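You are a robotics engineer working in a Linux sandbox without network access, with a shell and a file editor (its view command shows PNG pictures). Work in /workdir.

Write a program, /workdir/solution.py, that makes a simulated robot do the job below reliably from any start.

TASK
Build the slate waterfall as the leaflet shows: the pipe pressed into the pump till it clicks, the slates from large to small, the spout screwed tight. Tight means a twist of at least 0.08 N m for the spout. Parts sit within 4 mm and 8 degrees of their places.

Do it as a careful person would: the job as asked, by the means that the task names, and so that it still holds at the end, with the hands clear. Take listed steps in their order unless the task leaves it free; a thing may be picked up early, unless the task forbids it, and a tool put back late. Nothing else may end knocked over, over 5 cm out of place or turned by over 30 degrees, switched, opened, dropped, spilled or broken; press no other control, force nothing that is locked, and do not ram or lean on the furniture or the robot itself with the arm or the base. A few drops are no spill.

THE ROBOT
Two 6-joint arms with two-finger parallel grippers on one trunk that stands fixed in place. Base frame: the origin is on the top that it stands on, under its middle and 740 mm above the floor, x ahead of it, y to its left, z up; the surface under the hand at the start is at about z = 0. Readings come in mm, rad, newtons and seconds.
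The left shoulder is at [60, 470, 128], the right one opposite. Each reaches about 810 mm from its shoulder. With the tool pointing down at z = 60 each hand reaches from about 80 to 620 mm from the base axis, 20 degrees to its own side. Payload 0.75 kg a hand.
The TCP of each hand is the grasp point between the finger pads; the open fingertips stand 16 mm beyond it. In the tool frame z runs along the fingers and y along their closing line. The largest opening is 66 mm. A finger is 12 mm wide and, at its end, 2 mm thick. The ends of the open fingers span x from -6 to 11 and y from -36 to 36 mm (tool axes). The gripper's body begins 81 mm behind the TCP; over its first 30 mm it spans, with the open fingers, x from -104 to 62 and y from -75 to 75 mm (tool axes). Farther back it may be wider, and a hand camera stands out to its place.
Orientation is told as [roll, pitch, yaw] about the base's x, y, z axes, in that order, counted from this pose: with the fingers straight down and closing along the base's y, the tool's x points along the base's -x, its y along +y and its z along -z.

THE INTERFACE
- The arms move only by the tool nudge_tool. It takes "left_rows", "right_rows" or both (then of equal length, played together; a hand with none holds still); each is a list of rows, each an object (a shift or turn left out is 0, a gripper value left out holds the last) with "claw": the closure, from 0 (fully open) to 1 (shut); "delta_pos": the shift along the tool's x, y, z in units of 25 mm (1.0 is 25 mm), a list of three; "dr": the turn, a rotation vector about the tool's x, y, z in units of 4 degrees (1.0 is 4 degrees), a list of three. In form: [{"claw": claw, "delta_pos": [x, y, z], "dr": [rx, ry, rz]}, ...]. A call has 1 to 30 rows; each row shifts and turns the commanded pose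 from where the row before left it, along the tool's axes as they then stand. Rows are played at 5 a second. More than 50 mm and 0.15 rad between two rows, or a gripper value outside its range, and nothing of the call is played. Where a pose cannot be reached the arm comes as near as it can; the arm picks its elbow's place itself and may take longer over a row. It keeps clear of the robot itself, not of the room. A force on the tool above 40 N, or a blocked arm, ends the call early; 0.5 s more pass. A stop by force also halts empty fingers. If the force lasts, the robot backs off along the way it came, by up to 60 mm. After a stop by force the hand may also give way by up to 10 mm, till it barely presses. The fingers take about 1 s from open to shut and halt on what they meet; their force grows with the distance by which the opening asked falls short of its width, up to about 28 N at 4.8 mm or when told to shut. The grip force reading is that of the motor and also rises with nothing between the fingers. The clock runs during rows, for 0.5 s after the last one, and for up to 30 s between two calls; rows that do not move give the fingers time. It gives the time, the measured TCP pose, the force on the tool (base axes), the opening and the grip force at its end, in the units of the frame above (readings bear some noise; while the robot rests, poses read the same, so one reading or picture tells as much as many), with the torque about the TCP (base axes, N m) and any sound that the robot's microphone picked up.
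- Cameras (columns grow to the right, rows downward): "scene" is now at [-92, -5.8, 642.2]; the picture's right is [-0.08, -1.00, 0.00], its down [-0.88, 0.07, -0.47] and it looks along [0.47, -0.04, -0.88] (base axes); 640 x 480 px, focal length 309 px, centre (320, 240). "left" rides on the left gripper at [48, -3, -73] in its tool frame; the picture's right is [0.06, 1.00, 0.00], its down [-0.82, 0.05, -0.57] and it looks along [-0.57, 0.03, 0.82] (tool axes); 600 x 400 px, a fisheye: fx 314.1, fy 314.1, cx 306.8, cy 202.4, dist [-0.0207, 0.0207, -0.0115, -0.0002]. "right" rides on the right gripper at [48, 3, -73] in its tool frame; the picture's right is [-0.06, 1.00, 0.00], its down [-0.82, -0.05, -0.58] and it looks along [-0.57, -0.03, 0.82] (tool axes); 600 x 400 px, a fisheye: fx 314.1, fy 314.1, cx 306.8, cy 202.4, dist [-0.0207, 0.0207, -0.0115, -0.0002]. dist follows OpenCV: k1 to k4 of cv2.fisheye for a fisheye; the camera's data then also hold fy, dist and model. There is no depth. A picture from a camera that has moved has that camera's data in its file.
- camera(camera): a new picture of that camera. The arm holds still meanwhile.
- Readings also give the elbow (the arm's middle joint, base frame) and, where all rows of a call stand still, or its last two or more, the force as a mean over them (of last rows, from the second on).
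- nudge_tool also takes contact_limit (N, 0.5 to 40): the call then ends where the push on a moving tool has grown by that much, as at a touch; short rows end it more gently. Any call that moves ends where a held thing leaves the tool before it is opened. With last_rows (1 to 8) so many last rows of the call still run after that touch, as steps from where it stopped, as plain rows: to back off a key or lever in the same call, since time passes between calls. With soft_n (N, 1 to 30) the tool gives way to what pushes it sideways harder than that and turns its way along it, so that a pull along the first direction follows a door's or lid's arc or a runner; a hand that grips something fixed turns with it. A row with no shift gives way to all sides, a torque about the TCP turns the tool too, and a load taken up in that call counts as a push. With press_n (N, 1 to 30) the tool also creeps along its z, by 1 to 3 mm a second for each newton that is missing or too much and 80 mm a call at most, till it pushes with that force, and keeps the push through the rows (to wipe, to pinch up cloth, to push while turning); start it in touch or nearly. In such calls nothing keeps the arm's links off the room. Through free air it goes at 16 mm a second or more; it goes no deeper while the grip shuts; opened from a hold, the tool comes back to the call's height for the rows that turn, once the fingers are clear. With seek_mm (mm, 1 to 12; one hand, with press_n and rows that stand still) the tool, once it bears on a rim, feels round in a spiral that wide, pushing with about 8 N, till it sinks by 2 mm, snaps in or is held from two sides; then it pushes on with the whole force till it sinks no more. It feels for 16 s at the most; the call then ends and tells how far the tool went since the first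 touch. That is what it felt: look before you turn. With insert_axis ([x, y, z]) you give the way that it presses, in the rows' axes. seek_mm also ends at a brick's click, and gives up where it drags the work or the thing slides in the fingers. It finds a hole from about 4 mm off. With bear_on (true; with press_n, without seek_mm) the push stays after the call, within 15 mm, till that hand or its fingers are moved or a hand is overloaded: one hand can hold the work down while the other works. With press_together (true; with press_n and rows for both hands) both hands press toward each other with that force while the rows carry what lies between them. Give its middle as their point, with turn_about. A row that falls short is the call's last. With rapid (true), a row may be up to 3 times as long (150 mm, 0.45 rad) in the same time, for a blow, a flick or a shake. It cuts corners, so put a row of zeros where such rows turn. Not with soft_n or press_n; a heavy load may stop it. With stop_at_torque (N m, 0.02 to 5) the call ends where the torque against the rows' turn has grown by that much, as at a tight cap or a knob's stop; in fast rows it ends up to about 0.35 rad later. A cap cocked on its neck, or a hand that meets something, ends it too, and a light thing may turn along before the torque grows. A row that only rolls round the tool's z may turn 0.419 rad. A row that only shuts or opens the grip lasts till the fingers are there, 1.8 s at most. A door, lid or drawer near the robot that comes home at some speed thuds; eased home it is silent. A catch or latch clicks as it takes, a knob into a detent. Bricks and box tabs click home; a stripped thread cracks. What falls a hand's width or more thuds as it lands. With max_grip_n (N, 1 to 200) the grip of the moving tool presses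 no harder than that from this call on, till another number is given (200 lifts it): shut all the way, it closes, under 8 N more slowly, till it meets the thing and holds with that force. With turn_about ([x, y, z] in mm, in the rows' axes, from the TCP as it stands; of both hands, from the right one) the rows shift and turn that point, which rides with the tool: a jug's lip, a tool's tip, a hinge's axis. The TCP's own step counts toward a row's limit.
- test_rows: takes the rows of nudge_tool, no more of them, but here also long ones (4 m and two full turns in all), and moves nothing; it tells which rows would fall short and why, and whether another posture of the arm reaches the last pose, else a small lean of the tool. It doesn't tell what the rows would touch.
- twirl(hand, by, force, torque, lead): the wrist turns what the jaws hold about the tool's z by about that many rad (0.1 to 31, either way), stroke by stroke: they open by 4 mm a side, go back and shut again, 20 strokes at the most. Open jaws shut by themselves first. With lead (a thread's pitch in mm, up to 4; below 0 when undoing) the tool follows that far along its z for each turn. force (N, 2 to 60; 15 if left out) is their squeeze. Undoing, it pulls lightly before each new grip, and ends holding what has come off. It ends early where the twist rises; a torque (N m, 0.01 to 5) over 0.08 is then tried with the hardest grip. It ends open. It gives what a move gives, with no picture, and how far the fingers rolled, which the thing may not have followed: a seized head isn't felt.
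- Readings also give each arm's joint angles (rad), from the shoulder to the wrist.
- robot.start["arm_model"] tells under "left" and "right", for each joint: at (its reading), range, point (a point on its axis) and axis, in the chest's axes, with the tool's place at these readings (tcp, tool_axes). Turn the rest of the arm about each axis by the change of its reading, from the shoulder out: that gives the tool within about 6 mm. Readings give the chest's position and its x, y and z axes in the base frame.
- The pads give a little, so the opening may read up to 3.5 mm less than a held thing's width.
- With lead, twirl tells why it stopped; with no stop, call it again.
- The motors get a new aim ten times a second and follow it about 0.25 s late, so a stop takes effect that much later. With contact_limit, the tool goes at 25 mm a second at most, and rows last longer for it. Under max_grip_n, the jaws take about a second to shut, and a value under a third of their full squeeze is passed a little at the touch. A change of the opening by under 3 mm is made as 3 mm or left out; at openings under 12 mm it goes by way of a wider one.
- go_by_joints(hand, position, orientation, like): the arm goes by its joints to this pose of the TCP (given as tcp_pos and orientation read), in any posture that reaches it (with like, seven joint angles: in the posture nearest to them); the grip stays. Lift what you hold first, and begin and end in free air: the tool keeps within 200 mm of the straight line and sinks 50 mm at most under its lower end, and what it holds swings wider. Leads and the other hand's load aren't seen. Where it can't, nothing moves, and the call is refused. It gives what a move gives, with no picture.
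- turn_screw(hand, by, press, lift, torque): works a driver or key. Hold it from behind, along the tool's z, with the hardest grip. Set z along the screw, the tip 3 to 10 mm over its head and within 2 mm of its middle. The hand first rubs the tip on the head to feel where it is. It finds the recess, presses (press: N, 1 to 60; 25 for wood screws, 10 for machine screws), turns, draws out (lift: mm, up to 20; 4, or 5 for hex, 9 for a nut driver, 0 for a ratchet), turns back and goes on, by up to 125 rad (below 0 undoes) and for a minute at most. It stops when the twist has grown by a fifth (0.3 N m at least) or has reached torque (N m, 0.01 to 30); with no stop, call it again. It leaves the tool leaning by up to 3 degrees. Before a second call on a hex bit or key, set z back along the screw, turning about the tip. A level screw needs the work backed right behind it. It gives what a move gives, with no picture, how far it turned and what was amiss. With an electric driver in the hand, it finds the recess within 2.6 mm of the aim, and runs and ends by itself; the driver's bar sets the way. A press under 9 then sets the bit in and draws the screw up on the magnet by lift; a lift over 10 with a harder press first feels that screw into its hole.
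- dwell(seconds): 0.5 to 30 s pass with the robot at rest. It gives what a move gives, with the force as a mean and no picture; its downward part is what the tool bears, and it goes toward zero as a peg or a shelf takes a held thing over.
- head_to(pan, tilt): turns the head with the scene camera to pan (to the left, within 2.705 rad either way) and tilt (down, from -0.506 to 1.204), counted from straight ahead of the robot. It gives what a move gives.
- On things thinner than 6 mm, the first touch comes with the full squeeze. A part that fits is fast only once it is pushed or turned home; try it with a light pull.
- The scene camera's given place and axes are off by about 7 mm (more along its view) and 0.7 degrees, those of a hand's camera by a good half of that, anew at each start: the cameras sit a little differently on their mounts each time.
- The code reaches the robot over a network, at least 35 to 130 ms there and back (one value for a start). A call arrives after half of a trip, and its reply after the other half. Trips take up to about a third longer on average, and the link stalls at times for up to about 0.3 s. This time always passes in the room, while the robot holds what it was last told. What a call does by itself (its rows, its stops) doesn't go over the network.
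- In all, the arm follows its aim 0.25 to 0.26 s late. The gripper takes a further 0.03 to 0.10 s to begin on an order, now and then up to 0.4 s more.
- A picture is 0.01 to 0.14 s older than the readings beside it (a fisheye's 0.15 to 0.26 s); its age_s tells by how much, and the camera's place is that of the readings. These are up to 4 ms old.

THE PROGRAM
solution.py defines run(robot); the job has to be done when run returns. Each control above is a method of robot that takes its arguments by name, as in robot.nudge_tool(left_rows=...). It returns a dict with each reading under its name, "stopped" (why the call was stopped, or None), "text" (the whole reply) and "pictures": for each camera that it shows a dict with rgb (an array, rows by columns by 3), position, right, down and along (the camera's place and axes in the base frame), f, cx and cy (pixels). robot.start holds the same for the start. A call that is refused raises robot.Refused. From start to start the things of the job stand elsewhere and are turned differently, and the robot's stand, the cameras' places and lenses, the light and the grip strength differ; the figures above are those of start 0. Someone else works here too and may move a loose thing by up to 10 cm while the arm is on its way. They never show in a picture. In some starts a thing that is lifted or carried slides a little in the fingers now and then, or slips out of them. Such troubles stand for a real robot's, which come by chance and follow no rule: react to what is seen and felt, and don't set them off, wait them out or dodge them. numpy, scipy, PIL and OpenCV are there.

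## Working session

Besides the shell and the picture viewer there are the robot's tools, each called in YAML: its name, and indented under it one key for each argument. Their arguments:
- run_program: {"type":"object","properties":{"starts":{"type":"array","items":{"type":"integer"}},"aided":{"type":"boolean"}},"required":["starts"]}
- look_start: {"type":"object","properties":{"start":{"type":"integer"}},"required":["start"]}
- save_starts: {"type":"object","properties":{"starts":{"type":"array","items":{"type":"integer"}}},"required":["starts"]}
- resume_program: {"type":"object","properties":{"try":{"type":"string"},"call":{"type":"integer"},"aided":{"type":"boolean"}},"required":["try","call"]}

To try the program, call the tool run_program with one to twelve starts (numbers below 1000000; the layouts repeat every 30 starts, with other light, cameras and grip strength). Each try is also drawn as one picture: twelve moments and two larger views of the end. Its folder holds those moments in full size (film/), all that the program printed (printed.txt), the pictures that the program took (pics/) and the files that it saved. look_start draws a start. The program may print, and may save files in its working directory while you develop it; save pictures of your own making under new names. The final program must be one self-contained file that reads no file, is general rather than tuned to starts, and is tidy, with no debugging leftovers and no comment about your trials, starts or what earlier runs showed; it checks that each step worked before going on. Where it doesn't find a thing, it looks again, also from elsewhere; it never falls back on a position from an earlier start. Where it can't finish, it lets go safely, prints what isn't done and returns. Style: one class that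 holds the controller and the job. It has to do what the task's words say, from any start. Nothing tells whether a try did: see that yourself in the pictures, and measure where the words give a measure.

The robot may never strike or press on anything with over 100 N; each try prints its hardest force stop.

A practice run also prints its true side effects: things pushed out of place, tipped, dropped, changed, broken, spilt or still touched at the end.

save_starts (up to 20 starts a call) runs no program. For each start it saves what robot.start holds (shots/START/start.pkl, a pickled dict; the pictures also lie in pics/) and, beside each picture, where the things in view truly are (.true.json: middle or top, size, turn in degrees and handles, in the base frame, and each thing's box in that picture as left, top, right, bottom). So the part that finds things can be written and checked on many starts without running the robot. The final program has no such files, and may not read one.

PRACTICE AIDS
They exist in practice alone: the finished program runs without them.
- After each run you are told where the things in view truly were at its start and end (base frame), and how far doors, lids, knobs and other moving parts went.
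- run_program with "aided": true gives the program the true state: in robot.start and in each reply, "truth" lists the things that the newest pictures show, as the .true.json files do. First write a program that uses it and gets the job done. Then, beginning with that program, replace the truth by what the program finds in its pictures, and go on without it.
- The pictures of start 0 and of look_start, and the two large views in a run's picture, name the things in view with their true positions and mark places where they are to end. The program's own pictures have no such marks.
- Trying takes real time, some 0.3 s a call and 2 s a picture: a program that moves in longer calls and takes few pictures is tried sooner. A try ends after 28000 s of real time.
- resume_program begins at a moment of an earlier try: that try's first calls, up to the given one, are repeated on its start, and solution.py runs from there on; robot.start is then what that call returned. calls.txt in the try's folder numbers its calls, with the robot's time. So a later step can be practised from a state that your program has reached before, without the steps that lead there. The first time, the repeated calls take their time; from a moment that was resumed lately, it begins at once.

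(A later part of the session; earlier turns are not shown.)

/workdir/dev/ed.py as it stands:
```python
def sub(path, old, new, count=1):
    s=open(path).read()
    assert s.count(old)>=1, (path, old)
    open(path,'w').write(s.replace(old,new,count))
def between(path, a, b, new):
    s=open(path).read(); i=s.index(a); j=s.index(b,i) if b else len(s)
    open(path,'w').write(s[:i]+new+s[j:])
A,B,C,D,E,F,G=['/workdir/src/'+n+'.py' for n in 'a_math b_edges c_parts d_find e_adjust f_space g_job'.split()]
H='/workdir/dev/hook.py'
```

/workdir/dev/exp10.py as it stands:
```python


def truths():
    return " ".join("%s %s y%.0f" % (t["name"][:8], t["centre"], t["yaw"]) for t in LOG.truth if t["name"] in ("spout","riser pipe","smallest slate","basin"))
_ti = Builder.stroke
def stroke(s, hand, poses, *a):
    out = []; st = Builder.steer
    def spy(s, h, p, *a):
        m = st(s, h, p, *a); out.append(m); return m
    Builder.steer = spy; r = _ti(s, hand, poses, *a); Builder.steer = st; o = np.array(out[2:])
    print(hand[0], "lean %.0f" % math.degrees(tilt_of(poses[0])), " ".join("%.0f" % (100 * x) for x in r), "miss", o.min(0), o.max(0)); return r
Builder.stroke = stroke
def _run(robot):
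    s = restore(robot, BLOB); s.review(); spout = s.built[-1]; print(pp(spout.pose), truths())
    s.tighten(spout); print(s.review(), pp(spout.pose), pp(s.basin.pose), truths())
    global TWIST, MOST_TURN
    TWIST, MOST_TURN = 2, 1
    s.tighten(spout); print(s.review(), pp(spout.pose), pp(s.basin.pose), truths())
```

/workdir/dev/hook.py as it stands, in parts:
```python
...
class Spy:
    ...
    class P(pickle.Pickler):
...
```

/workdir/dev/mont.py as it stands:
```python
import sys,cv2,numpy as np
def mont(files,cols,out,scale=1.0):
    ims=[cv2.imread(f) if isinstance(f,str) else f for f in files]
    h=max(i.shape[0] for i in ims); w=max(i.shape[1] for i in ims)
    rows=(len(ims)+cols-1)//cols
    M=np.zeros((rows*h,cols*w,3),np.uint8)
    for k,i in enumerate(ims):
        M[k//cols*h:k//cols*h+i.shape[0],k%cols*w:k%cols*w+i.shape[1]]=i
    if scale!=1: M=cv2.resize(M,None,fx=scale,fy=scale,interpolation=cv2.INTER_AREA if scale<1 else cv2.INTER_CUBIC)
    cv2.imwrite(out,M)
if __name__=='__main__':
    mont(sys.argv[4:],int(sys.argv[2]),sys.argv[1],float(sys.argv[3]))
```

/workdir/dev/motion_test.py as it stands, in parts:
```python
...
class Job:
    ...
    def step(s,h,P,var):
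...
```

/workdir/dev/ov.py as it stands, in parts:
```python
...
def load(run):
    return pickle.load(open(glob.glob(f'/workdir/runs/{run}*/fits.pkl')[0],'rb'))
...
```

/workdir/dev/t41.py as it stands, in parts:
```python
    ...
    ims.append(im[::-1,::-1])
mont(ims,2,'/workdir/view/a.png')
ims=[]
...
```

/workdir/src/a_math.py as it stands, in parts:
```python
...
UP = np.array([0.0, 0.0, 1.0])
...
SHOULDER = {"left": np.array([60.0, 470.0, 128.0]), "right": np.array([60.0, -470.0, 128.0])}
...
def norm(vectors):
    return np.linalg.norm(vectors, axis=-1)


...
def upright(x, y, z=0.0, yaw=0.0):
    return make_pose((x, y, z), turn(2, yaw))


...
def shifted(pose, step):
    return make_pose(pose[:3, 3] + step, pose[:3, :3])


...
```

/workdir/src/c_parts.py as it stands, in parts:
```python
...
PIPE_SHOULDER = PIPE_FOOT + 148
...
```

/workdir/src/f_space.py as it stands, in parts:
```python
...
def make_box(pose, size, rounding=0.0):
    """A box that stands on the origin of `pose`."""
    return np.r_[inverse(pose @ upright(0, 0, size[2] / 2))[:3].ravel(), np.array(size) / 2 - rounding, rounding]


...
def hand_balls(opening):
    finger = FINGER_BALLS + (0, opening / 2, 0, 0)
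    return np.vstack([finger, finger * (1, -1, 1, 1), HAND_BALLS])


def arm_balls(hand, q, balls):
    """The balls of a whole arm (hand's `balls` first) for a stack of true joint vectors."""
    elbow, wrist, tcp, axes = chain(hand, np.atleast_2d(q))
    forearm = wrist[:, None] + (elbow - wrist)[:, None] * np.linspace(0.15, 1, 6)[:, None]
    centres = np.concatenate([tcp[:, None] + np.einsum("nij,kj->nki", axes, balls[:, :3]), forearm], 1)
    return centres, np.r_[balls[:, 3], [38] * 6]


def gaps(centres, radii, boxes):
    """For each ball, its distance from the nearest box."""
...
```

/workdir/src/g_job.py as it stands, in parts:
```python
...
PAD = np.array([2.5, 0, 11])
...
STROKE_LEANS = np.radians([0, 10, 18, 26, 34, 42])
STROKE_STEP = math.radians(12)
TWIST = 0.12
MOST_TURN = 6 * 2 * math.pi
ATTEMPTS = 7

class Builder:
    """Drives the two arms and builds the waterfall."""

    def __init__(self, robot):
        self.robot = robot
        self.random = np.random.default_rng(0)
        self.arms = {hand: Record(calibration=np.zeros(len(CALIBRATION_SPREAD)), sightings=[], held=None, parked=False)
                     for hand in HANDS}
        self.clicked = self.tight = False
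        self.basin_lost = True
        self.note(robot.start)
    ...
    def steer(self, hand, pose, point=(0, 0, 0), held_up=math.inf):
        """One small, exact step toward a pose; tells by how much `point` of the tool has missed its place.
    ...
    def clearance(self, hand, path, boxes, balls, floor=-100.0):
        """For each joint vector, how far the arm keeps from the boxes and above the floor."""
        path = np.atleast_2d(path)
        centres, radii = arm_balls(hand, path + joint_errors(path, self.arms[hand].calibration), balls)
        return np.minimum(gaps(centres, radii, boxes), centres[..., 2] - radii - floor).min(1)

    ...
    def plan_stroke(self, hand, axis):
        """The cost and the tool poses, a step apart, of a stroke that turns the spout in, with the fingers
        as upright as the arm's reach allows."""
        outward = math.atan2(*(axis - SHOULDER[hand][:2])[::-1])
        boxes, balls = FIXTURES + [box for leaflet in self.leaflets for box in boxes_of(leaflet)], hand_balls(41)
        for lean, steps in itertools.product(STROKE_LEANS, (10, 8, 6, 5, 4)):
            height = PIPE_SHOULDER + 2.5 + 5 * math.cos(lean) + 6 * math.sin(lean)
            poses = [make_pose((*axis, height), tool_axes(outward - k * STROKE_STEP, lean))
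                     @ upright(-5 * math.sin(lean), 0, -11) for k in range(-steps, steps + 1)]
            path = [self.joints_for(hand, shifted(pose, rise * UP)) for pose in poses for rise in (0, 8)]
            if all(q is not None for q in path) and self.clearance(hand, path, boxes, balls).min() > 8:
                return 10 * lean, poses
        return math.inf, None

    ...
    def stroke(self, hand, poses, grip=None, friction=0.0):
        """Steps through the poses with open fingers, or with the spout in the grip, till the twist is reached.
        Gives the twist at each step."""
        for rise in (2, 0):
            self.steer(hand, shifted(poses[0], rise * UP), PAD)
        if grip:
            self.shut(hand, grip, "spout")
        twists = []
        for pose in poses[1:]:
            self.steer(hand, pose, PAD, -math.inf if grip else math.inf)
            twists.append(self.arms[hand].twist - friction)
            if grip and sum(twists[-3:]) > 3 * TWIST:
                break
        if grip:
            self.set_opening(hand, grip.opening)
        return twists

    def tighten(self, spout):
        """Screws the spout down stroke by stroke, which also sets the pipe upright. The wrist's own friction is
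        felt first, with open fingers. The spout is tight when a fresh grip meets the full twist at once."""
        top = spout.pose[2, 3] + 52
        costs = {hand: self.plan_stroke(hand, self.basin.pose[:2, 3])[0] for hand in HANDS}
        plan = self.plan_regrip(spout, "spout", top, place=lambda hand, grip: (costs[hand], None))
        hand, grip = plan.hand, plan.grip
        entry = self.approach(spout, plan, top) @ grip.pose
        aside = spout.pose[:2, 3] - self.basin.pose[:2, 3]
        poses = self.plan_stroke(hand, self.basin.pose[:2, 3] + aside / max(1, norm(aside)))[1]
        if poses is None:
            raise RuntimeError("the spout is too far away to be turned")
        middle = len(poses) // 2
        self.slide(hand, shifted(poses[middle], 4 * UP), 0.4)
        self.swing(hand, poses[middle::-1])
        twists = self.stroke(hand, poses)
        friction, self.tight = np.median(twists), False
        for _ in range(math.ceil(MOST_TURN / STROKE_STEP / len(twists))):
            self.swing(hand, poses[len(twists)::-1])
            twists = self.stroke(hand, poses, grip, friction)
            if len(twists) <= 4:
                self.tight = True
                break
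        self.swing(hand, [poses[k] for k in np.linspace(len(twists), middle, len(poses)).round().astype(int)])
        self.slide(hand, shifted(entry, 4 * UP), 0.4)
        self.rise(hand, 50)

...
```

```bash
cd /workdir; cat > /tmp/s.py <<'E'
import pickle,numpy as np
np.set_printoptions(precision=1,suppress=True,linewidth=200)
S=pickle.load(open('runs/047_start79/steps.pkl','rb'))
print(len(S))
for i,s in enumerate(S):
    if 7<=i<34 or 51<=i<58 or i>len(S)-26: print(i,"want",np.round(s['wanted'][1:3],3).tolist(),"aim-want",(s['aim']-s['wanted'])*1e3,"q-want",(s['q']-s['wanted'])*1e3,"miss",s['miss'],"F",s['force'][2])
E
python3 /tmp/s.py; grep REPLY runs/047_start79/log.txt | head
```

```text
203
7 want [0.778, 0.465] aim-want [  0.5 -36.6  -3.4  -1.9  -2.6  -7.5] q-want [ -0.3  -5.9  14.1  -1.2 -10.9  -1.2] miss [-0.1 -0.5 -0.8] F 3.0
8 want [0.771, 0.486] aim-want [  1.4 -34.6  -6.2   4.7   0.2   3.8] q-want [-0.4 -2.3 -0.7  1.5  3.9  0.6] miss [-0.4  0.8  1.4] F 0.5
9 want [0.771, 0.486] aim-want [ 2.  -8.8 -8.6 -1.9 -1.2  3.6] q-want [  0.1   9.3 -11.5  -2.3   7.7  -5.8] miss [-0.2 -0.4 -1.7] F -1.5
10 want [0.771, 0.486] aim-want [ -0.3 -33.8  -3.8   4.2  -3.9   5.7] q-want [-0.5  6.  -4.7  3.1  0.  -5.3] miss [ 0.8 -0.5 -1.9] F 0.5
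11 want [0.771, 0.486] aim-want [  2.8 -35.9  -2.2  -1.1  -0.7   7.5] q-want [ 0.3  0.8 -3.7  1.8  7.6 -5.8] miss [-0.2  1.2  0.6] F -0.2
12 want [0.771, 0.486] aim-want [ -1.  -32.5  -0.9  -1.8  -5.3   9.5] q-want [ 0.2  1.9 -4.6 -0.8  1.2  2.7] miss [ 0.2 -0.4  0.3] F 2.5
13 want [0.771, 0.486] aim-want [ -0.6 -36.8   0.7   2.3  -5.6   8.6] q-want [ 0.4 -1.4  0.6 -0.5  2.1 -1.4] miss [-0.2  0.6  0.6] F -1.8
14 want [0.771, 0.486] aim-want [ -2.  -11.7 -12.4   1.8  -6.4   9.1] q-want [-0.4  1.7 -0.7  1.9 -9.8 -2.4] miss [ 1.5 -1.7 -0.7] F 1.4
15 want [0.771, 0.486] aim-want [  1.9 -36.3  -3.3  -1.7   1.3   9.9] q-want [ 0.5 -2.7  9.3  1.1 -6.   3.9] miss [ 0.4  0.3 -1.2] F 2.9
16 want [0.771, 0.486] aim-want [ -2.3 -12.3 -17.3  -1.9   3.4   8.6] q-want [ -0.4   2.4 -14.6  -0.7  10.6   1.4] miss [-0.5  0.1  2.9] F -2.8
17 want [0.771, 0.486] aim-want [  2.2 -35.3  -1.6   1.9  -3.6   8.1] q-want [-0.3  0.2  4.9 -0.6 -4.4  1.2] miss [-0.  -0.4 -1.5] F 2.6
18 want [0.771, 0.486] aim-want [  1.6 -26.1 -14.5   1.7   0.6   7.7] q-want [ -0.1  -2.3 -10.7   2.3   0.8   0.8] miss [ 0.9 -0.6  4.3] F 2.4
19 want [0.771, 0.486] aim-want [  0.9 -12.8  -3.3  -2.   -1.7   7.4] q-want [ 0.1  4.6  1.2 -0.6  5.  -0.2] miss [-0.6  0.7 -2.8] F -2.0
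20 want [0.771, 0.486] aim-want [ -0.4 -34.9 -11.7   1.3  -3.6   7.5] q-want [ -0.3   7.7 -13.6   4.6   6.8   1.5] miss [ 1.  -0.  -0.3] F -0.8
21 want [0.771, 0.486] aim-want [  1.5 -37.6  -3.7  -2.2  -5.9   7. ] q-want [ 0.1  2.5 -3.1  0.1 -3.6  0.5] miss [ 0.8 -1.  -0.4] F 3.6
22 want [0.771, 0.486] aim-want [ -0.3 -38.5  -2.6  -0.7   0.    6.8] q-want [ 0.1 -0.1 -2.2 -1.6  0.5 -1.7] miss [-0.1 -0.3  0.7] F 1.4
23 want [0.771, 0.486] aim-want [ -0.3 -25.7  -1.9   1.4  -3.3   7.4] q-want [ 0.  -3.7 -0.5 -1.5 -2.  -0.6] miss [-0.1 -0.4  2.1] F 2.5
24 want [0.771, 0.486] aim-want [  0.2 -13.8  -3.7   1.9   0.    7.6] q-want [ 0.2  0.   7.3  0.9 -0.9 -4.8] miss [-0.2  0.7 -2.1] F -3.4
25 want [0.771, 0.486] aim-want [ -0.9 -25.9  -9.6  -1.5  -0.1   9.2] q-want [-0.2  0.5  0.8  3.3 -3.6  3.4] miss [ 0.8 -0.2 -0.5] F 2.1
26 want [0.771, 0.486] aim-want [  1.4 -30.6  -9.   -2.9   1.5   8. ] q-want [ 0.4 -1.6 13.  -2.7 -9.8 -0.9] miss [-0.  -0.5 -2.8] F 3.0
27 want [0.771, 0.486] aim-want [ -1.7 -13.7 -12.3   1.4   4.3   8.4] q-want [ -0.2  -3.9  20.9  -0.6 -13.4  -0.2] miss [-0.1 -0.2 -3.9] F 6.8
28 want [0.771, 0.486] aim-want [  1.  -12.3 -15.1   0.7   7.1   8.4] q-want [ -0.5   9.  -10.3  -0.3   4.9   0.1] miss [ 0.1 -0.7 -1.9] F 2.9
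29 want [0.778, 0.465] aim-want [  0.9 -37.5  -3.9  -0.2  -4.   -7.1] q-want [-0.4  1.8 -4.  -3.2 -1.7 -5.5] miss [-0.1 -1.2  0.2] F 2.8
30 want [0.771, 0.486] aim-want [  2.2 -38.2  -2.6   2.2  -3.4   8.4] q-want [ -0.3  -5.7  12.3  -1.4 -12.7   4.3] miss [ 0.1 -1.  -0.4] F 3.6
31 want [0.771, 0.486] aim-want [  0.7 -15.1 -12.3  -1.2  -0.6   6.9] q-want [-0.6 -9.4  6.9 -0.2 -5.8 -2.8] miss [-0.3 -0.1  3.1] F 0.7
32 want [0.771, 0.486] aim-want [  3.2 -15.1 -12.3   1.    5.4   6.9] q-want [ -0.7 -11.    9.9  -0.3  -8.8  -4.7] miss [-0.3 -0.3  3.1] F 8.9
33 want [0.771, 0.486] aim-want [  4.  -15.1 -12.3   1.2   5.4   6.9] q-want [ -0.3   3.2 -16.4  -1.4  11.5  -3.9] miss [-0.5 -0.   3. ] F -0.2
51 want [0.778, 0.465] aim-want [  0.5 -36.2  -5.4   2.   -0.6  -5.1] q-want [-0.6  0.4 -2.5  1.4 -1.3  2.6] miss [ 0.3 -0.5  0.5] F 2.8
52 want [0.771, 0.486] aim-want [  3.6 -36.3  -4.5  -1.4  -0.1  -6.1] q-want [ -0.3  -3.3 -34.8  -1.5  24.3   1. ] miss [-1.2  0.8 11.7] F -3.1
53 want [0.771, 0.486] aim-want [ -0.2 -35.2  -1.7   2.3  -2.9   6.9] q-want [  0.4 -12.9  -7.7  -2.7   1.5   1.3] miss [-0.4 -0.1  9.1] F 3.8
54 want [0.771, 0.486] aim-want [ -1.2 -15.1  -1.7   2.3  -2.9   6.9] q-want [  0.  -17.5   2.1  -1.8  -6.3  -0.2] miss [-0.2 -0.3  8.8] F 5.5
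55 want [0.771, 0.486] aim-want [  0.6 -15.1 -12.3   2.3   5.4   6.9] q-want [ -0.1  -8.2 -15.5  -2.1   5.1   0.6] miss [-0.2 -0.5  8.8] F 11.5
56 want [0.771, 0.486] aim-want [  0.8 -15.1  -1.7   2.3  -2.9   6.9] q-want [ -0.5 -17.    1.    1.5  -5.6   1.4] miss [ 0.1 -0.   8.8] F 4.9
57 want [0.771, 0.486] aim-want [  3.  -15.1 -11.4  -0.9   5.4   6.9] q-want [ -0.1  -2.6 -26.2  -1.2  12.6  -1.3] miss [-0.1 -0.4  8.8] F 11.0
178 want [0.77, 0.488] aim-want [  1.1 -42.5 -17.1   0.   -6.4   5.5] q-want [ -0.1  -3.9 -24.4   0.3   3.1  -1.1] miss [ 1.2 -1.6  9.1] F 2.5
179 want [0.77, 0.488] aim-want [ 0.6 -9.4  4.4 -0.6 -7.5  5.9] q-want [ 0.6  9.3 -3.6 -2.1  0.3 -4.6] miss [ 0.4 -0.7 -3.9] F 8.1
180 want [0.77, 0.488] aim-want [ -2.7 -41.1   5.6   0.2  -5.1   7.5] q-want [ 0.6 -8.3 17.9 -1.7 -8.5  1.5] miss [-0.5  0.6 -0.7] F 0.4
181 want [0.77, 0.488] aim-want [ -2.7 -12.2 -14.3   0.8   0.6   6.9] q-want [ 0.4  0.2 -8.7 -0.6  6.7 -2.2] miss [-0.1  0.4  2.3] F -0.7
182 want [0.77, 0.488] aim-want [ -2.2 -27.9   2.8   0.6  -5.8   7.7] q-want [  0.1   1.9   9.3   2.7 -10.    1.2] miss [ 1.1 -0.5 -3.7] F 5.1
183 want [0.77, 0.488] aim-want [ -0.5 -38.7 -11.5  -0.7  -1.8   7.3] q-want [ 0.3 -3.6  2.7  0.8 -2.3 -1.8] miss [0.2 0.2 1.2] F -1.3
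184 want [0.77, 0.488] aim-want [ -1.3 -12.6 -12.5  -0.7  -1.    8. ] q-want [  0.2  -5.6  11.8  -0.1 -13.8   4.2] miss [ 0.8 -0.9 -0.4] F 2.0
185 want [0.77, 0.488] aim-want [ -0.8 -10.6 -15.3  -0.3   1.8   6.5] q-want [-0.3  6.2 -9.7  0.9  6.  -5.3] miss [ 0.1 -0.2 -0.5] F -2.6
186 want [0.77, 0.488] aim-want [  1.5 -37.5   0.   -1.   -3.    8.3] q-want [-0.2  2.3  3.8  2.1 -1.7 -0.8] miss [ 0.3  0.2 -2.3] F 2.0
187 want [0.77, 0.488] aim-want [  0.9 -38.3 -12.5  -1.8  -0.3   8.6] q-want [ 0.3 -7.6 -7.6  1.1  5.7  4. ] miss [-0.1  0.8  6.2] F -2.7
188 want [0.77, 0.488] aim-want [ -1.3 -12.8  -1.3  -2.1  -2.4   7.2] q-want [ 0.6  4.6 -0.4 -3.7  4.4  2.1] miss [-0.7  0.3 -2.4] F -3.1
189 want [0.77, 0.488] aim-want [ -3.1 -35.6  -4.    0.1  -4.    6.5] q-want [-0.1  5.3 -5.9  0.2  1.8 -3.3] miss [ 0.4 -0.5 -1.1] F 3.5
190 want [0.77, 0.488] aim-want [  0.1 -37.5   0.2  -0.5  -4.6   7.7] q-want [-0.5 -2.5  4.8  0.7  2.  -4.2] miss [-0.7  0.9 -0. ] F -2.2
191 want [0.77, 0.488] aim-want [  2.2 -14.4  -9.2  -0.9  -5.3   9.1] q-want [ -0.2  -2.8  18.7   0.8 -19.6   2.1] miss [ 1.  -1.4 -3.8] F 3.1
192 want [0.77, 0.488] aim-want [  1.1 -13.4 -12.   -1.1  -2.3   8.4] q-want [ -0.2  -8.6  26.1   0.  -18.3  -1.7] miss [ 0.  -0.2 -2.8] F -2.4
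193 want [0.77, 0.488] aim-want [  1.2 -10.6 -14.8  -0.7   0.5   9. ] q-want [-0.4  0.1  1.1  1.7 -2.1  0.4] miss [ 0.3 -0.2 -0.3] F -2.1
194 want [0.777, 0.467] aim-want [  2.7 -36.6  -1.4  -1.6  -2.5  -4.7] q-want [-0.8  8.  -9.  -1.5  2.9  1. ] miss [-0.1 -1.1 -1.8] F 2.7
195 want [0.77, 0.488] aim-want [  4.2 -39.4   1.4  -0.4  -3.5  -3.8] q-want [-0.1 -9.1 18.9 -0.1 -9.7  2.4] miss [-0.5  0.5 -0.5] F 0.8
196 want [0.77, 0.488] aim-want [  2.  -10.6 -15.2  -1.    1.3   8.8] q-want [ 0.7 -5.3  8.  -1.5 -6.2 -3.3] miss [ 0.1 -0.   0.5] F -0.6
197 want [0.77, 0.488] aim-want [ -3.4 -10.6 -15.2  -0.4   1.3   8.8] q-want [ 0.6  0.1 -0.8  1.1 -0.  -4.6] miss [0.5 0.2 0.2] F -0.3
198 want [0.77, 0.488] aim-want [ -2.6 -24.9  -3.7  -1.    0.3   8.8] q-want [-1.4  4.1 -5.4 -0.9  1.5 -5.9] miss [-0.4 -1.  -0.6] F 3.3
199 want [0.77, 0.488] aim-want [  6.3 -36.6  -1.4  -0.5  -0.7   8.8] q-want [-2.9 -1.4  3.1 -2.7  2.3 -8.5] miss [-2.2 -0.5 -0.1] F 0.7
200 want [0.77, 0.488] aim-want [  6.3 -10.6 -15.2  -0.4  -0.7   8.8] q-want [-3.  -4.8  8.8 -6.  -7.5 -3.9] miss [-2.1 -1.9  0.1] F 2.8
201 want [0.77, 0.488] aim-want [  6.3 -10.6 -15.2  -0.4   1.3   8.8] q-want [ -3.8   1.1  -4.2  -7.2   3.7 -11. ] miss [-3.  -1.9  0.6] F 0.2
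202 want [0.77, 0.488] aim-want [  6.3 -36.   -1.4  -0.4  -0.7   8.8] q-want [ -5.5 -11.4  18.   -8.4  -5.3  -5.8] miss [-4.7 -1.4  1. ] F 4.5
1924 REPLY nudge_tool stopped in row 2 (left hand): the held thing left the tool; the commanded pose is now the measured one []
```

```bash
cd /workdir; python3 - <<'E'
exec(open('/workdir/dev/ed.py').read())
sub(G,'''        for lean, steps in itertools.product(STROKE_LEANS, (10, 8, 6, 5, 4)):''','''        for bend, lean, steps in itertools.product((0.75, 0.55, 0.35), STROKE_LEANS, (10, 8, 6, 5, 4)):''')
sub(G,'''            if all(q is not None for q in path) and self.clearance(hand, path, boxes, balls).min() > 8:
                return 10 * lean, poses''','''            if all(q is not None and q[2] > bend for q in path) and self.clearance(hand, path, boxes, balls).min() > 8:
                return 10 * (lean + 1 - bend), poses''')
sub(G,'''        as upright as the arm's reach allows."""''','''        as upright as the arm's reach allows while its elbow stays bent."""''')
sub(G,'''        """Steps through the poses with open fingers, or with the spout in the grip, till the twist is reached.
        Gives the twist at each step."""''','''        """Steps through the poses with open fingers, or with the spout in the grip till it resists.
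        Gives the twist at each step."""''')
sub(G,'''            self.steer(hand, pose, PAD, -math.inf if grip else math.inf)
            twists.append(self.arms[hand].twist - friction)
            if grip and sum(twists[-3:]) > 3 * TWIST:
                break''','''            miss = self.steer(hand, pose, PAD, -math.inf if grip else math.inf)
            twists.append(self.arms[hand].twist - friction)
            if grip and (resists(twists) or norm(miss[:2]) > 2.5):
                break''')
sub(G,"            if len(twists) <= 4:","            if len(twists) <= 5 and resists(twists):")
sub(G,'''

class Builder:''','''

def resists(twists):
    """Whether the last few twists, noisy as they are, show a thread that is tight."""
    return any(sum(twists[-count:]) > 0.2 + 0.06 * count for count in range(1, 6))


class Builder:''')
sub(G,'TWIST = 0.12\n','')
E
sed -i '/global TWIST/,$d' dev/exp10.py
./mkexp runs/042_start79/ck_tight_1120.pkl exp10.py
```

```text
runs/042_start79/ck_tight_1120.pkl
```

resume_program:
  try: "042_start79"
  call: 1120
  aided: true

```text
start 79: the program ran to its end; ended at 1892 s after 268 calls; force stops 0; side effects: none; picture: runs/048_start79/film.png
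truly, at the start (base frame, mm): waterfall basin middle [374.0, 29.0, 28.0], turned -180.0 degrees; cordless pump middle [438.0, -109.0, 17.0], turned 130.0 degrees; filter jacket middle [146.0, 256.0, 13.0], turned 100.0 degrees; basin deck middle [395.0, 289.0, 11.0], turned -92.0 degrees; largest slate middle [167.0, 36.0, 5.0], turned 28.0 degrees; spacer middle [435.0, -380.0, 7.0], turned -167.0 degrees; large slate middle [434.0, -213.0, 5.0], turned 149.0 degrees; spacer middle [242.0, -381.0, 7.0], turned 150.0 degrees; middle slate middle [138.0, -151.0, 5.0], turned -47.0 degrees; spacer middle [333.0, -379.0, 7.0], turned 176.0 degrees; small slate middle [324.0, -312.0, 5.0], turned 169.0 degrees; spacer middle [534.0, -273.0, 7.0], turned -161.0 degrees; smallest slate middle [528.0, -460.0, 5.0], turned -15.0 degrees; plant cup middle [193.0, -61.0, 33.0], turned 66.0 degrees; plant cup middle [345.0, -441.0, 33.0], turned 67.0 degrees; riser pipe middle [273.0, 376.0, 84.0], turned -80.0 degrees
truly, at the end (base frame, mm): waterfall basin middle [374.0, 29.0, 28.0], turned -180.0 degrees; basin deck middle [374.0, 30.0, 57.0], turned -180.0 degrees; largest slate middle [374.0, 29.0, 72.0], turned 0.0 degrees; large slate middle [374.0, 29.0, 96.0], turned 61.0 degrees; middle slate middle [374.0, 29.0, 120.0], turned -60.0 degrees; small slate middle [374.0, 29.0, 144.0], turned 20.0 degrees; smallest slate middle [374.0, 29.0, 168.0], turned 89.0 degrees; plant cup middle [452.0, 76.0, 56.0], turned -33.0 degrees; plant cup middle [296.0, -17.0, 56.0], turned 124.0 degrees; spout middle [374.0, 29.0, 189.0], turned 164.0 degrees; leaflet middle [615.0, 68.0, 133.0], turned -90.0 degrees; cottage middle [250.0, -685.0, 26.0], turned -90.0 degrees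; cottage roof middle [250.0, -590.0, 16.0], turned -90.0 degrees; chimney middle [260.0, -520.0, 19.0], turned -90.0 degrees; fir trunk middle [335.0, -695.0, 34.0], turned -90.0 degrees; lower fir tier middle [340.0, -610.0, 12.0], turned -90.0 degrees
(377.0 35.1 180.3 y60.1 t0.3) smallest [375.0, 30.0, 168.0] y89 riser pi [374.0, 29.0, 105.0] y-156 spout [375.0, 29.0, 194.0] y165
l lean 10 3 4 8 7 7 4 7 5 miss [ 0.1 -0.5 -0.6] [1.  1.  0.7]
l lean 10 -1 3 1 1 1 2 1 2 miss [-0.7 -0.1 -1.4] [ 0.1  0.7 -0.8]
l lean 10 4 4 1 1 1 6 -1 -2 miss [-0.6 -0.3 -0.7] [ 0.5  0.9 -0.1]
l lean 10 -3 2 -0 4 2 -0 -1 1 miss [ 0.  -0.2 -0.9] [ 0.5  1.1 -0.2]
l lean 10 2 0 1 3 -4 0 4 0 miss [-0.3 -0.2 -0.1] [0.4 0.7 0.6]
l lean 10 -0 -1 5 0 4 0 4 1 miss [-0.8 -0.6 -0.8] [-0.1 -0.1 -0.5]
l lean 10 1 6 1 3 6 2 -1 5 miss [-0.4 -0.3 -0.9] [ 0.4  0.1 -0.3]
l lean 10 1 2 2 1 2 1 2 1 miss [-0.5 -0.  -3.3] [ 0.4  0.8 -2.5]
l lean 10 3 2 1 4 5 4 1 2 miss [-0.7 -0.4 -2.1] [ 0.6  1.2 -1.5]
l lean 10 -2 -1 3 2 0 1 -1 -2 miss [-0.6  0.3 -3.8] [ 0.9  1.4 -1.7]
l lean 10 -0 -2 0 3 -0 -0 0 0 miss [-0.7 -0.3  1.9] [0.8 0.8 2.3]
l lean 10 -1 -2 1 -3 1 -3 -1 -5 miss [-0.4  0.2 -3.9] [ 1.2  1.9 -0.9]
l lean 10 0 5 6 0 -4 -0 6 -0 miss [-0.3 -0.2 -1.7] [ 0.3  0.8 -1.3]
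l lean 10 -3 -2 5 -1 -1 -3 2 1 miss [-0.9 -0.3  0.3] [0.1 0.9 0.7]
l lean 10 5 -1 -3 4 3 -1 2 -3 miss [-0.3  0.3 -2.4] [ 1.1  2.  -1.9]
l lean 10 -1 1 3 1 1 1 11 19 miss [-0.1 -0.4 -3.5] [ 0.7  0.8 -1.3]
l lean 10 17 19 miss [0.3 0.1 1.2] [1.4 0.3 1.3]
None (377.3 35.2 175.0 y60.9 t0.7) (377.4 35.8 -0.0 y0.9 t0.0) smallest [374.0, 29.0, 168.0] y89 riser pi [374.0, 29.0, 105.0] y-157 spout [374.0, 29.0, 189.0] y164
END t=1892 cpu=2 pics=7
```

```bash
cd /workdir; cat > /tmp/s.py <<'E'
import pickle,numpy as np
np.set_printoptions(precision=1,suppress=True,linewidth=200)
S=pickle.load(open('runs/048_start79/steps.pkl','rb'))[7:]
for k in range(0,len(S),10): print(np.array([s['miss'][2] for s in S[k:k+10]]), np.array([s['force'][2] for s in S[k:k+10]]).round(0))
for s in S[70:74]+S[90:94]: print("aim-want",(s['aim']-s['wanted'])*1e3,"q0",(s['q0']-s['wanted'])*1e3,"q",(s['q']-s['wanted'])*1e3, s['trim'][:,1:3].ravel()*1e3)
E
python3 /tmp/s.py
```

```text
[-0.6 -0.4  0.6  0.5  0.7  0.5  0.3 -0.6 -0.1  0.6] [ 3.  3.  3.  2.  3.  1. -4. -4. -3. -3.]
[-0.8 -1.1 -0.8 -0.8 -0.9 -1.1 -0.9 -0.9 -1.1 -1.4] [ 3.  3.  3.  2.  2.  4.  1. -1. -0. -0.]
[-1.2  0.4 -0.1 -0.2 -0.2 -0.2 -0.3 -0.3 -0.5 -0.7] [ 3.  3.  3.  2.  2.  2. -0. -0.  0.  0.]
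[-0.3 -0.5 -0.2 -0.4 -0.6 -0.7 -0.8 -0.9 -0.8 -0.9] [-2.  3.  3.  3.  0. -2.  1.  1.  1.  0.]
[ 1.2 -0.   0.6  0.5  0.2  0.1  0.1  0.2  0.  -0.1] [ 2.  3.  3.  2.  3.  1.  0. -0. -0. -0.]
[-1.7 -0.  -0.5 -0.5 -0.6 -0.6 -0.6 -0.7 -0.7 -0.8] [ 3.  2.  2.  2.  1.  1.  1. -0.  0.  0.]
[-0.9 -0.6 -0.6 -0.6 -0.3 -0.3 -0.8 -0.8 -0.9 -0.9] [ 2. -4.  2.  2.  2.  2.  0. -1. -0. -1.]
[-1.5 -1.9 -3.2 -3.2 -3.3 -3.3 -2.8 -2.5 -2.8 -2.8] [ 3.  2.  2.  1.  1. -2. -3. -4. -6. -5.]
[ 0.5 -1.1 -1.9 -1.7 -1.5 -1.5 -2.  -2.1 -1.9 -2. ] [-1.  2.  1.  2.  1. -3. -4. -5. -5. -5.]
[ 1.3 -1.9 -3.1 -3.  -2.2 -1.7 -2.8 -3.4 -3.6 -3.8] [ 1. -1.  1.  0.  0. -2. -3. -4. -5. -5.]
[0.2 2.  2.3 2.2 2.3 2.1 1.9 2.1 2.  2. ] [ 1.  2.  2.  4.  1.  6. -1.  0.  1.  0.]
[-0.2 -3.5 -3.6 -3.1 -2.8 -2.8 -0.9 -3.6 -3.7 -3.9] [ 3.  4.  1.  1. -0. -2. -4. -4. -4. -5.]
[-0.5 -1.9 -1.3 -1.4 -1.3 -1.3 -1.5 -1.6 -1.7 -1.7] [-1. -3.  2.  1.  2.  0. -3. -3. -2. -4.]
[-1.2  0.1  0.6  0.7  0.6  0.6  0.4  0.4  0.3  0.3] [-3.  1.  1.  3.  2.  4.  0.  0. -0.  0.]
[-0.3 -2.4 -2.  -1.9 -2.1 -2.1 -2.3 -2.3 -2.4 -2.4] [-2.  3.  1.  0. -1.  0. -0.  0. -0.  0.]
[ 0.1  0.4 -3.1 -2.9 -3.  -3.  -1.3 -3.5 -3.3 -3.3] [-1.  2. -0.  1.  1. -2. -3. -4. -6. -5.]
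[-0.4  1.4  1.3  1.2] [-0.  3.  3.  3.]
aim-want [ -7.2 -33.7  -7.1  -2.5   2.1  -6. ] q0 [ 1.1  1.9 -6.7  2.   8.   5.1] q [-1.7 -2.5  9.1  0.3 -5.4  1.2] [ 0.2 -5.3  0.7 -2.9]
aim-want [  5.  -14.1 -11.5  -0.7   4.   -6.4] q0 [-1.7 -0.6 -0.9  0.4  2.6  2.3] q [ 1.1 -1.   7.9 -1.5 -6.3 -0.6] [ 0.2 -8.1  1.5 -2.9]
aim-want [  4.6 -32.4 -12.3  -2.2   6.3   8.2] q0 [  -8.2   26.7  -35.3   24.4   36.8 -213.4] q [ 0.8  2.4  6.3 -1.2 -4.7  3.3] [  0.5 -10.4   1.6  -3.3]
aim-want [  4.6 -32.1 -12.4  -2.2   6.3   8.2] q0 [ -11.7   22.8  -28.5   31.5   29.8 -214.5] q [-0.6  8.8 -5.4 -0.3  8.   3.4] [  0.5 -10.4   1.6  -3.3]
aim-want [ -2.6  -6.9 -22.5  -3.4   2.4  -5.2] q0 [ 0.3 -4.2  2.6  3.  -3.   6.2] q [ 0.4 -4.9  4.8  1.  -8.1  6.2] [  1.2 -11.    1.6  -4.6]
aim-want [ -3.5  -5.2 -12.9  -3.4   5.9  -7.3] q0 [ 0.4 -3.1 -5.2  1.1 -0.   7.3] q [-0.1 -1.1  8.3  1.6 -3.4 -3.7] [  2.9 -11.    1.6  -6.3]
aim-want [  4.5 -32.4 -15.7  -4.3   7.2   5.4] q0 [ -10.5   30.1  -40.7   28.    42.7 -215.4] q [-0.   2.2  5.8 -1.1 -0.5  1.3] [  3.3 -13.8   1.6  -6.3]
aim-want [  4.5 -32.1 -15.8  -4.3   7.2   5.4] q0 [ -12.5   22.6  -28.9   31.6   34.1 -216.4] q [-0.6  5.8 -0.8  0.9  4.3 -4.4] [  3.3 -13.8   1.6  -6.3]
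```

```bash
cd /workdir; python3 - <<'E'
exec(open('/workdir/dev/ed.py').read())
sub(G,'''        for rise in (2, 0):
            self.steer(hand, shifted(poses[0], rise * UP), PAD)
        if grip:''','''        held_up = -math.inf if grip else math.inf
        for rise in (2, 0):
            self.steer(hand, shifted(poses[0], rise * UP), PAD, held_up)
        if grip:''')
sub(G,"miss = self.steer(hand, pose, PAD, -math.inf if grip else math.inf)","miss = self.steer(hand, pose, PAD, held_up)")
sub(G,"height = PIPE_SHOULDER + 2.5 +","height = PIPE_SHOULDER + 3.3 +")
E
cat dev/sc2.py; ./lg 042_start61 "TROUBLE|cup|insert|lower" | tail -40 | cut -c1-260
```

```text
from lib import *
import re
O=pickle.load(open('/workdir/runs/041_start0/sc.pkl','rb'))
D=[]
for q,p,t in O:
    ok='every row' in t; body='body' in t and re.findall(r'row (\d)',t)[:1]==['2']
    if (ok or body) and norm(p[:2,3]-SHOULDER['right'][:2])<300: D.append((q,ok,float((re.findall(r'by ([\d.]+) mm',t) or [0])[0])))
Q=np.array([d[0] for d in D]); ok=np.array([d[1] for d in D]); c,rad=arm_balls('right',Q,hand_balls(45))
print(len(D),ok.sum())
res=[]
r=norm(c[...,:2]-SHOULDER['right'][:2])
for R in range(70,150,5):
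  for H in range(60,240,10):
    for rnd in (10,30,50,70):
      if rnd>R or rnd>H: continue
      b=np.stack([r-(R-rnd),c[...,2]-(H-rnd)],-1); g=(norm(np.maximum(b,0))+np.minimum(b.max(-1),0)-rnd-rad).min(1)
      res.append((3*((g>2)&~ok).sum()+((g<=2)&ok).sum(),((g>2)&~ok).sum(),R,H,rnd))
print(sorted(res)[:8])
for dia,top in ((200,150),(210,150),(220,150),(230,130),(240,120),(250,110),(230,150)):
    g=gaps(c,rad,[make_post(60,-470,dia,top)]).min(1); print(dia,top,((g>2)&~ok).sum(),((g<=2)&ok).sum(),np.sort(g[~ok])[-5:].round())
 840 pick cup left lean 18 w 38 cost 3.9 from (174.9 -101.1 0.0 y-119.8 t0.0) to (264.3 221.3 30.0 y-44.4 t0.0)
 846 fit#219 approach cup sup 0.69 seen 0.67 n88 moved [-0.2  0.   0. ] [0. 0. 0.]
 874 lower -> 76:-0.6,1.0,-0.8|2 70:-0.6,0.6,0.1|3 65:-0.5,0.2,-0.8|1 61:-0.6,0.4,-0.6|2 58:-0.7,0.2,0.0|2
 880 lower -> CONTACT 40:0.8,-0.8,0.8|2 35:1.3,-1.4,-0.1|3 31:0.9,-1.3,2.8|12
 881 insert -> False rel (1.2 -0.4 10.7 y-0.1 t0.5)
 891 lower -> 76:0.2,0.9,-1.0|2 70:-0.1,0.8,-0.5|2 65:-0.3,1.0,-0.7|2 61:-0.1,-0.1,-0.7|3 58:-0.4,-0.5,0.1|1
 896 lower -> CONTACT 40:0.1,0.5,1.1|2 35:0.8,0.7,0.0|2 31:1.0,-0.1,2.8|13
 897 insert -> False rel (0.0 0.2 10.6 y0.0 t0.4)
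 907 lower -> 76:-0.3,0.2,-1.0|2 70:-0.7,0.6,-0.9|2 65:-0.8,-0.2,-0.0|2 61:-1.0,0.5,0.0|2 58:-0.6,0.3,0.3|2
 914 lower -> CONTACT 40:0.4,-0.9,1.1|2 35:-0.6,-0.1,0.9|2 31:0.2,-1.0,2.7|7 28:1.3,-1.7,5.4|18
 914 insert -> False rel (1.9 -0.4 10.5 y0.4 t0.7)
 917 TROUBLE in place the cup doesn't go into its place
 935 lower -> CONTACT 20:0.0,0.5,-0.9|1 12:-0.1,0.4,-0.1|1 6:-0.3,0.2,-0.4|1 2:-0.2,-0.5,0.4|1 -1:0.9,-1.3,1.2|3 -4:0.6,-2.9,4.2|7
 939 install ======== cup
 956 confirm -> True right cup (173.3 -101.1 0.0 y-74.7 t0.0) 1.89 #247 true plant cup [171.0, -105.0, 33.0] y161
 982 confirm -> True left cup (174.1 -102.3 0.0 y-74.7 t0.0) 1.75 #256 true plant cup [171.0, -105.0, 33.0] y161
 982 pick cup left lean 24 w 38 cost 5.2 from (174.1 -102.3 0.0 y-119.7 t0.0) to (263.9 222.1 30.0 y-44.3 t0.0)
 988 fit#257 approach cup sup 0.76 seen 0.67 n87 moved [-0.5  0.6 -0.1] [0. 0. 0.]
1017 lower -> 76:0.4,0.9,0.0|2 70:-0.3,1.0,-0.1|1 65:-1.0,0.3,-0.8|2 61:-0.9,-0.7,-0.2|2 58:0.3,0.5,-1.3|3
1024 lower -> CONTACT 40:-1.0,-0.3,-1.7|2 35:0.2,0.9,-0.6|0 31:0.9,-0.6,1.7|7 28:1.1,-0.8,4.6|12
1024 insert -> False rel (0.9 0.1 9.5 y0.1 t0.5)
1034 lower -> 76:0.2,0.9,-0.6|2 70:-0.7,0.0,-1.4|2 65:-1.1,-0.2,-0.1|2 61:0.7,-0.3,0.1|2 58:0.4,-0.6,-0.0|2
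1040 lower -> CONTACT 40:0.7,0.4,-0.1|2 35:-1.0,-1.2,-0.2|1 31:-1.1,-0.4,1.6|4 28:0.3,-1.6,4.5|17
1040 insert -> True rel (1.4 -0.9 9.5 y-0.0 t0.6)
1056 fit#275 measure cup sup 0.63 seen 0.22 n16 moved [-0.  -2.2 -2.3] [ 0.3 -0.   0. ] rel (76.2 47.0 20.6 y-135.2 t0.3)
1056 install ======== cup
1074 confirm -> True right cup (352.9 -36.1 0.0 y0.0 t0.0) 1.81 #282 true plant cup [352.0, -42.0, 33.0] y-48
1074 TROUBLE in fetch no hand can take the cup to its place
1088 install ======== cup
1094 confirm -> True right cup (354.9 -36.9 0.0 y0.0 t0.0) 1.96 #289 true plant cup [352.0, -42.0, 33.0] y-48
1094 TROUBLE in fetch no hand can take the cup to its place
1108 install ======== cup
1111 confirm -> True right cup (354.9 -37.0 0.0 y0.0 t0.0) 1.90 #296 true plant cup [352.0, -42.0, 33.0] y-48
1111 TROUBLE in fetch no hand can take the cup to its place
1126 install ======== cup
1129 confirm -> True right cup (354.9 -37.3 0.0 y0.0 t0.0) 1.90 #303 true plant cup [352.0, -42.0, 33.0] y-48
1129 TROUBLE in fetch no hand can take the cup to its place
1144 install ======== cup
1150 confirm -> True right cup (352.6 -36.1 0.0 y0.0 t0.0) 1.89 #310 true plant cup [352.0, -42.0, 33.0] y-48
1150 TROUBLE in fetch no hand can take the cup to its place
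```

```bash
cd /workdir/dev; cat > sc3.py <<'E'
from lib import *
import re
O=pickle.load(open('/workdir/runs/041_start0/sc.pkl','rb'))
D=[]
for q,p,t in O:
    ok='every row' in t; body='body' in t and re.findall(r'row (\d)',t)[:1]==['2']
    if (ok or body) and norm(p[:2,3]-SHOULDER['right'][:2])<300: D.append((q,ok,float((re.findall(r'by ([\d.]+) mm',t) or [0])[0]),p))
print(len(O),[t for q,p,t in O if 'body' in t][:2])
Q=np.array([d[0] for d in D]); ok=np.array([d[1] for d in D]); c,rad=arm_balls('right',Q,hand_balls(45)); P=np.array([d[3] for d in D]); by=np.array([d[2] for d in D])
print(len(D),ok.sum())
res=[]
for R in range(90,160,4):
  for H in range(80,200,8):
    g=gaps(c,rad,[make_box(upright(60,-470,-300),(2*R,2*R,300+H),R)]).min(1)
    res.append((3*((g>2)&~ok).sum()+((g<=2)&ok).sum(),((g>2)&~ok).sum(),R,H))
print(sorted(res)[:5])
import matplotlib; matplotlib.use('Agg'); import matplotlib.pyplot as plt
f,a=plt.subplots(1,3,figsize=(16,6))
for ax,back in zip(a,(0,100,200)):
    p=P[:,:3,3]-back*P[:,:3,2]; r=norm(p[:,:2]-SHOULDER['right'][:2])
    ax.scatter(r[ok],p[ok,2],s=6,c='g'); ax.scatter(r[~ok],p[~ok,2],s=8,c='r'); ax.grid(); ax.set_title('%d behind tcp'%back)
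plt.tight_layout(); plt.savefig('/workdir/view/a.png',dpi=75)
E
python3 sc3.py
```

```text
420 ["right hand would fall short: row 2 (row 2: the arm would meet the robot's body; short by 22.0 mm and 0.0 rad; no clear posture reaches the last pose from here; it does with the tool turned by [-0.209, 0.175, 0.0] rad about the base axes)", "right hand would fall short: row 1, 2 (row 1: the arm would meet the robot's body; short by 227.0 mm and 0.297 rad; no clear posture reaches the last pose from here; it does with the tool turned by [0.454, 0.157, 0.192] rad about the base axes)"]
266 191
[(np.int64(21), np.int64(1), 130, 152), (np.int64(22), np.int64(1), 138, 144), (np.int64(23), np.int64(1), 126, 160), (np.int64(25), np.int64(1), 134, 152), (np.int64(26), np.int64(1), 130, 160)]Traceback (most recent call last):
  File "/workdir/dev/sc3.py", line 17, in <module>
    import matplotlib; matplotlib.use('Agg'); import matplotlib.pyplot as plt
    ^^^^^^^^^^^^^^^^^
ModuleNotFoundError: No module named 'matplotlib'
```

View /workdir/view/a.png

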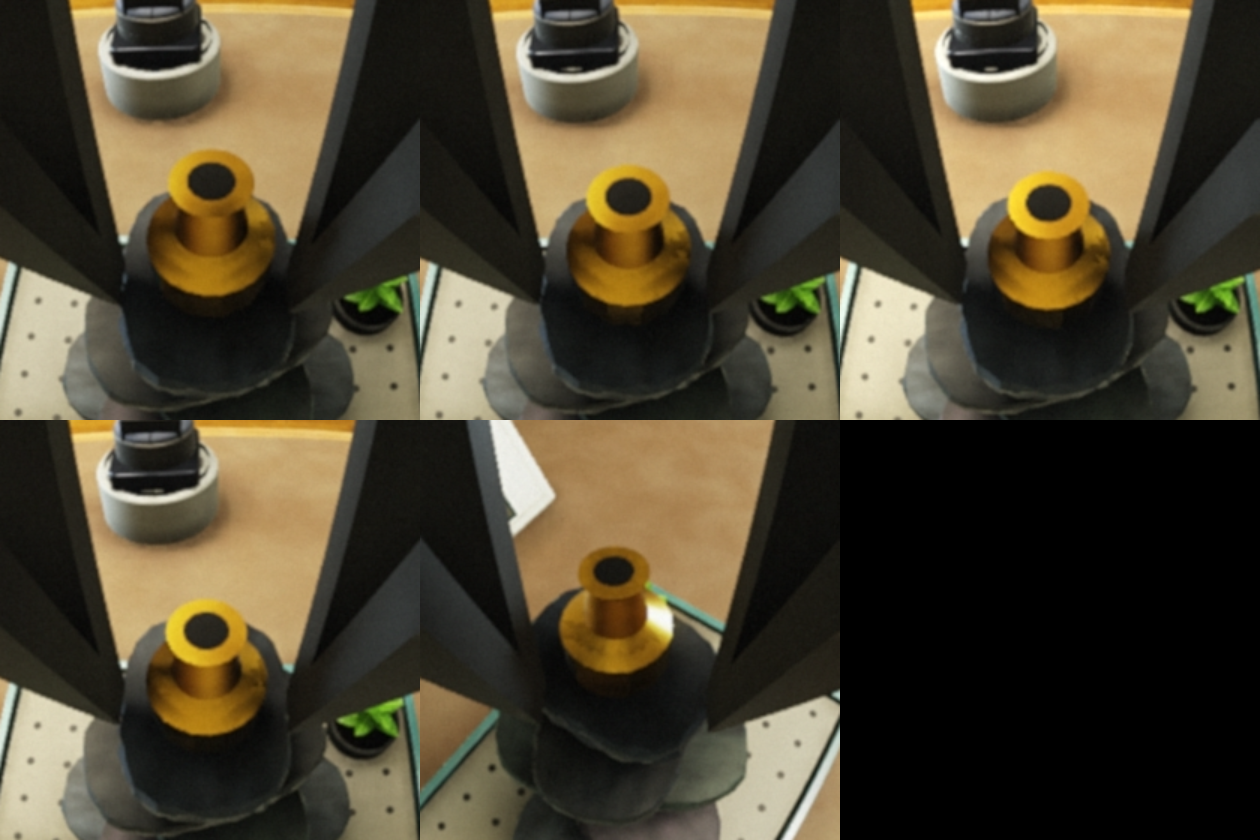

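```bash
cd /workdir/dev; ls -t | head -40; cat lib.py; nproc; ls /workdir/shots | tr '\n' ' '
```

```text
sc3.py
exp10.py
exp9.py
exp8.py
exp7.py
hook.py
ed.py
sc2.py
sc.py
exp6.py
t41.py
exp5.py
t40.py
exp4.py
t35.py
exp3.py
t33.py
exp2.py
t34.py
t32.py
t31.py
t37.py
t36.py
exp1.py
t30.py
t22.py
ov.py
t5b.py
t5.py
t21.py
t20.py
t19.py
scan.py
lib.py
t18.py
t17.py
t16.py
t15.py
cal3.pkl
views.pkl
import glob,pickle,sys
sys.path.insert(0,'/workdir/dev')
from mont import mont
for _f in sorted(glob.glob('/workdir/src/[a-z]_*.py')): exec(compile(open(_f).read(),_f,'exec'))
np.set_printoptions(precision=2,suppress=True,linewidth=170)
def truth_of(L):
    T={}
    for l in L:
        for t in l.get('truth',[]): T[(t['name'],tuple(t['centre']))]=t
    return list(T.values())
def tpose(t): return upright(t['centre'][0],t['centre'][1],t['foot_top_z'][0],math.radians(t['yaw']))
def draw(view,items,scale=1,crop=None):
    im=cv2.resize(np.uint8(np.clip(view.rgb[:,:,::-1]*(0.6+0.4*view.free[...,None]),0,255)),None,fx=scale,fy=scale,interpolation=cv2.INTER_CUBIC)
    for shape,pose,col in items:
        for u,v in visible_edges(view,shape,pose)[1]:
            if abs(u)<2000 and abs(v)<2000: cv2.circle(im,(int(((u+.5)*scale-.5)*16),int(((v+.5)*scale-.5)*16)),10,col,-1,cv2.LINE_AA,4)
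    if crop is not None:
        c,r=crop; im=cv2.getRectSubPix(im,(int(2*r*scale),int(2*r*scale)),(float(c[0]*scale),float(c[1]*scale)))
    return np.ascontiguousarray(im[::-1,::-1]) if view.lens.dist is not None else im
def read_pose(r,h):
    return make_pose(r[h+'_tcp_pos'],Rotation.from_euler('xyz',r[h+'_orientation']).as_matrix()@TOOL_DOWN)
def handview(l,mounts={}):
    h=list(l['pictures'])[0]; v=make_view(l['pictures'][h]); r=l['read']; P=read_pose(r,h)
    v.hand=h; v.mount=inverse(P)@v.pose; v.nominal=v.pose.copy()
    qj=np.delete(np.array(r[h+'_joint angles']),2)*JOINT_SIGN[h]
    c=[backward(h,P,f) for f in(False,True)]; v.q=min(c,key=lambda q:norm(q-qj)) if c[0] is not None else qj; v.qj=qj; v.width=r[h+'_grip_width']
    return v
def setcal(v,cal): v.pose=make_pose(*true_tool(v.hand,v.q,cal))@true_mount(v.mount,cal); return v
KIND={'waterfall basin':'basin','cordless pump':'pump','filter jacket':'jacket','basin deck':'deck','riser pipe':'pipe','plant cup':'cup'}
def kind(n): return KIND.get(n,n)
def draw(view,items,scale=1,crop=None,gamma=1):
    im=cv2.resize(np.uint8(255*np.clip(view.rgb[:,:,::-1].astype(np.float32)/255,0,1)**gamma*(0.6+0.4*view.free[...,None])),None,fx=scale,fy=scale,interpolation=cv2.INTER_CUBIC)
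    for shape,pose,col in items:
        for u,v in visible_edges(view,shape,pose).uv:
            if abs(u)<2000 and abs(v)<2000: cv2.circle(im,(int(((u+.5)*scale-.5)*16),int(((v+.5)*scale-.5)*16)),10,col,-1,cv2.LINE_AA,4)
    if crop is not None:
        c,r=crop; im=cv2.getRectSubPix(im,(int(2*r*scale),int(2*r*scale)),(float(c[0]*scale),float(c[1]*scale)))
    return np.ascontiguousarray(im[::-1,::-1]) if view.lens.dist is not None else im
2
0 1 10 11 12 13 14 15 16 17 18 19 2 20 21 22 23 24 25 26 27 28 29 3 4 5 6 7 8 9 
```

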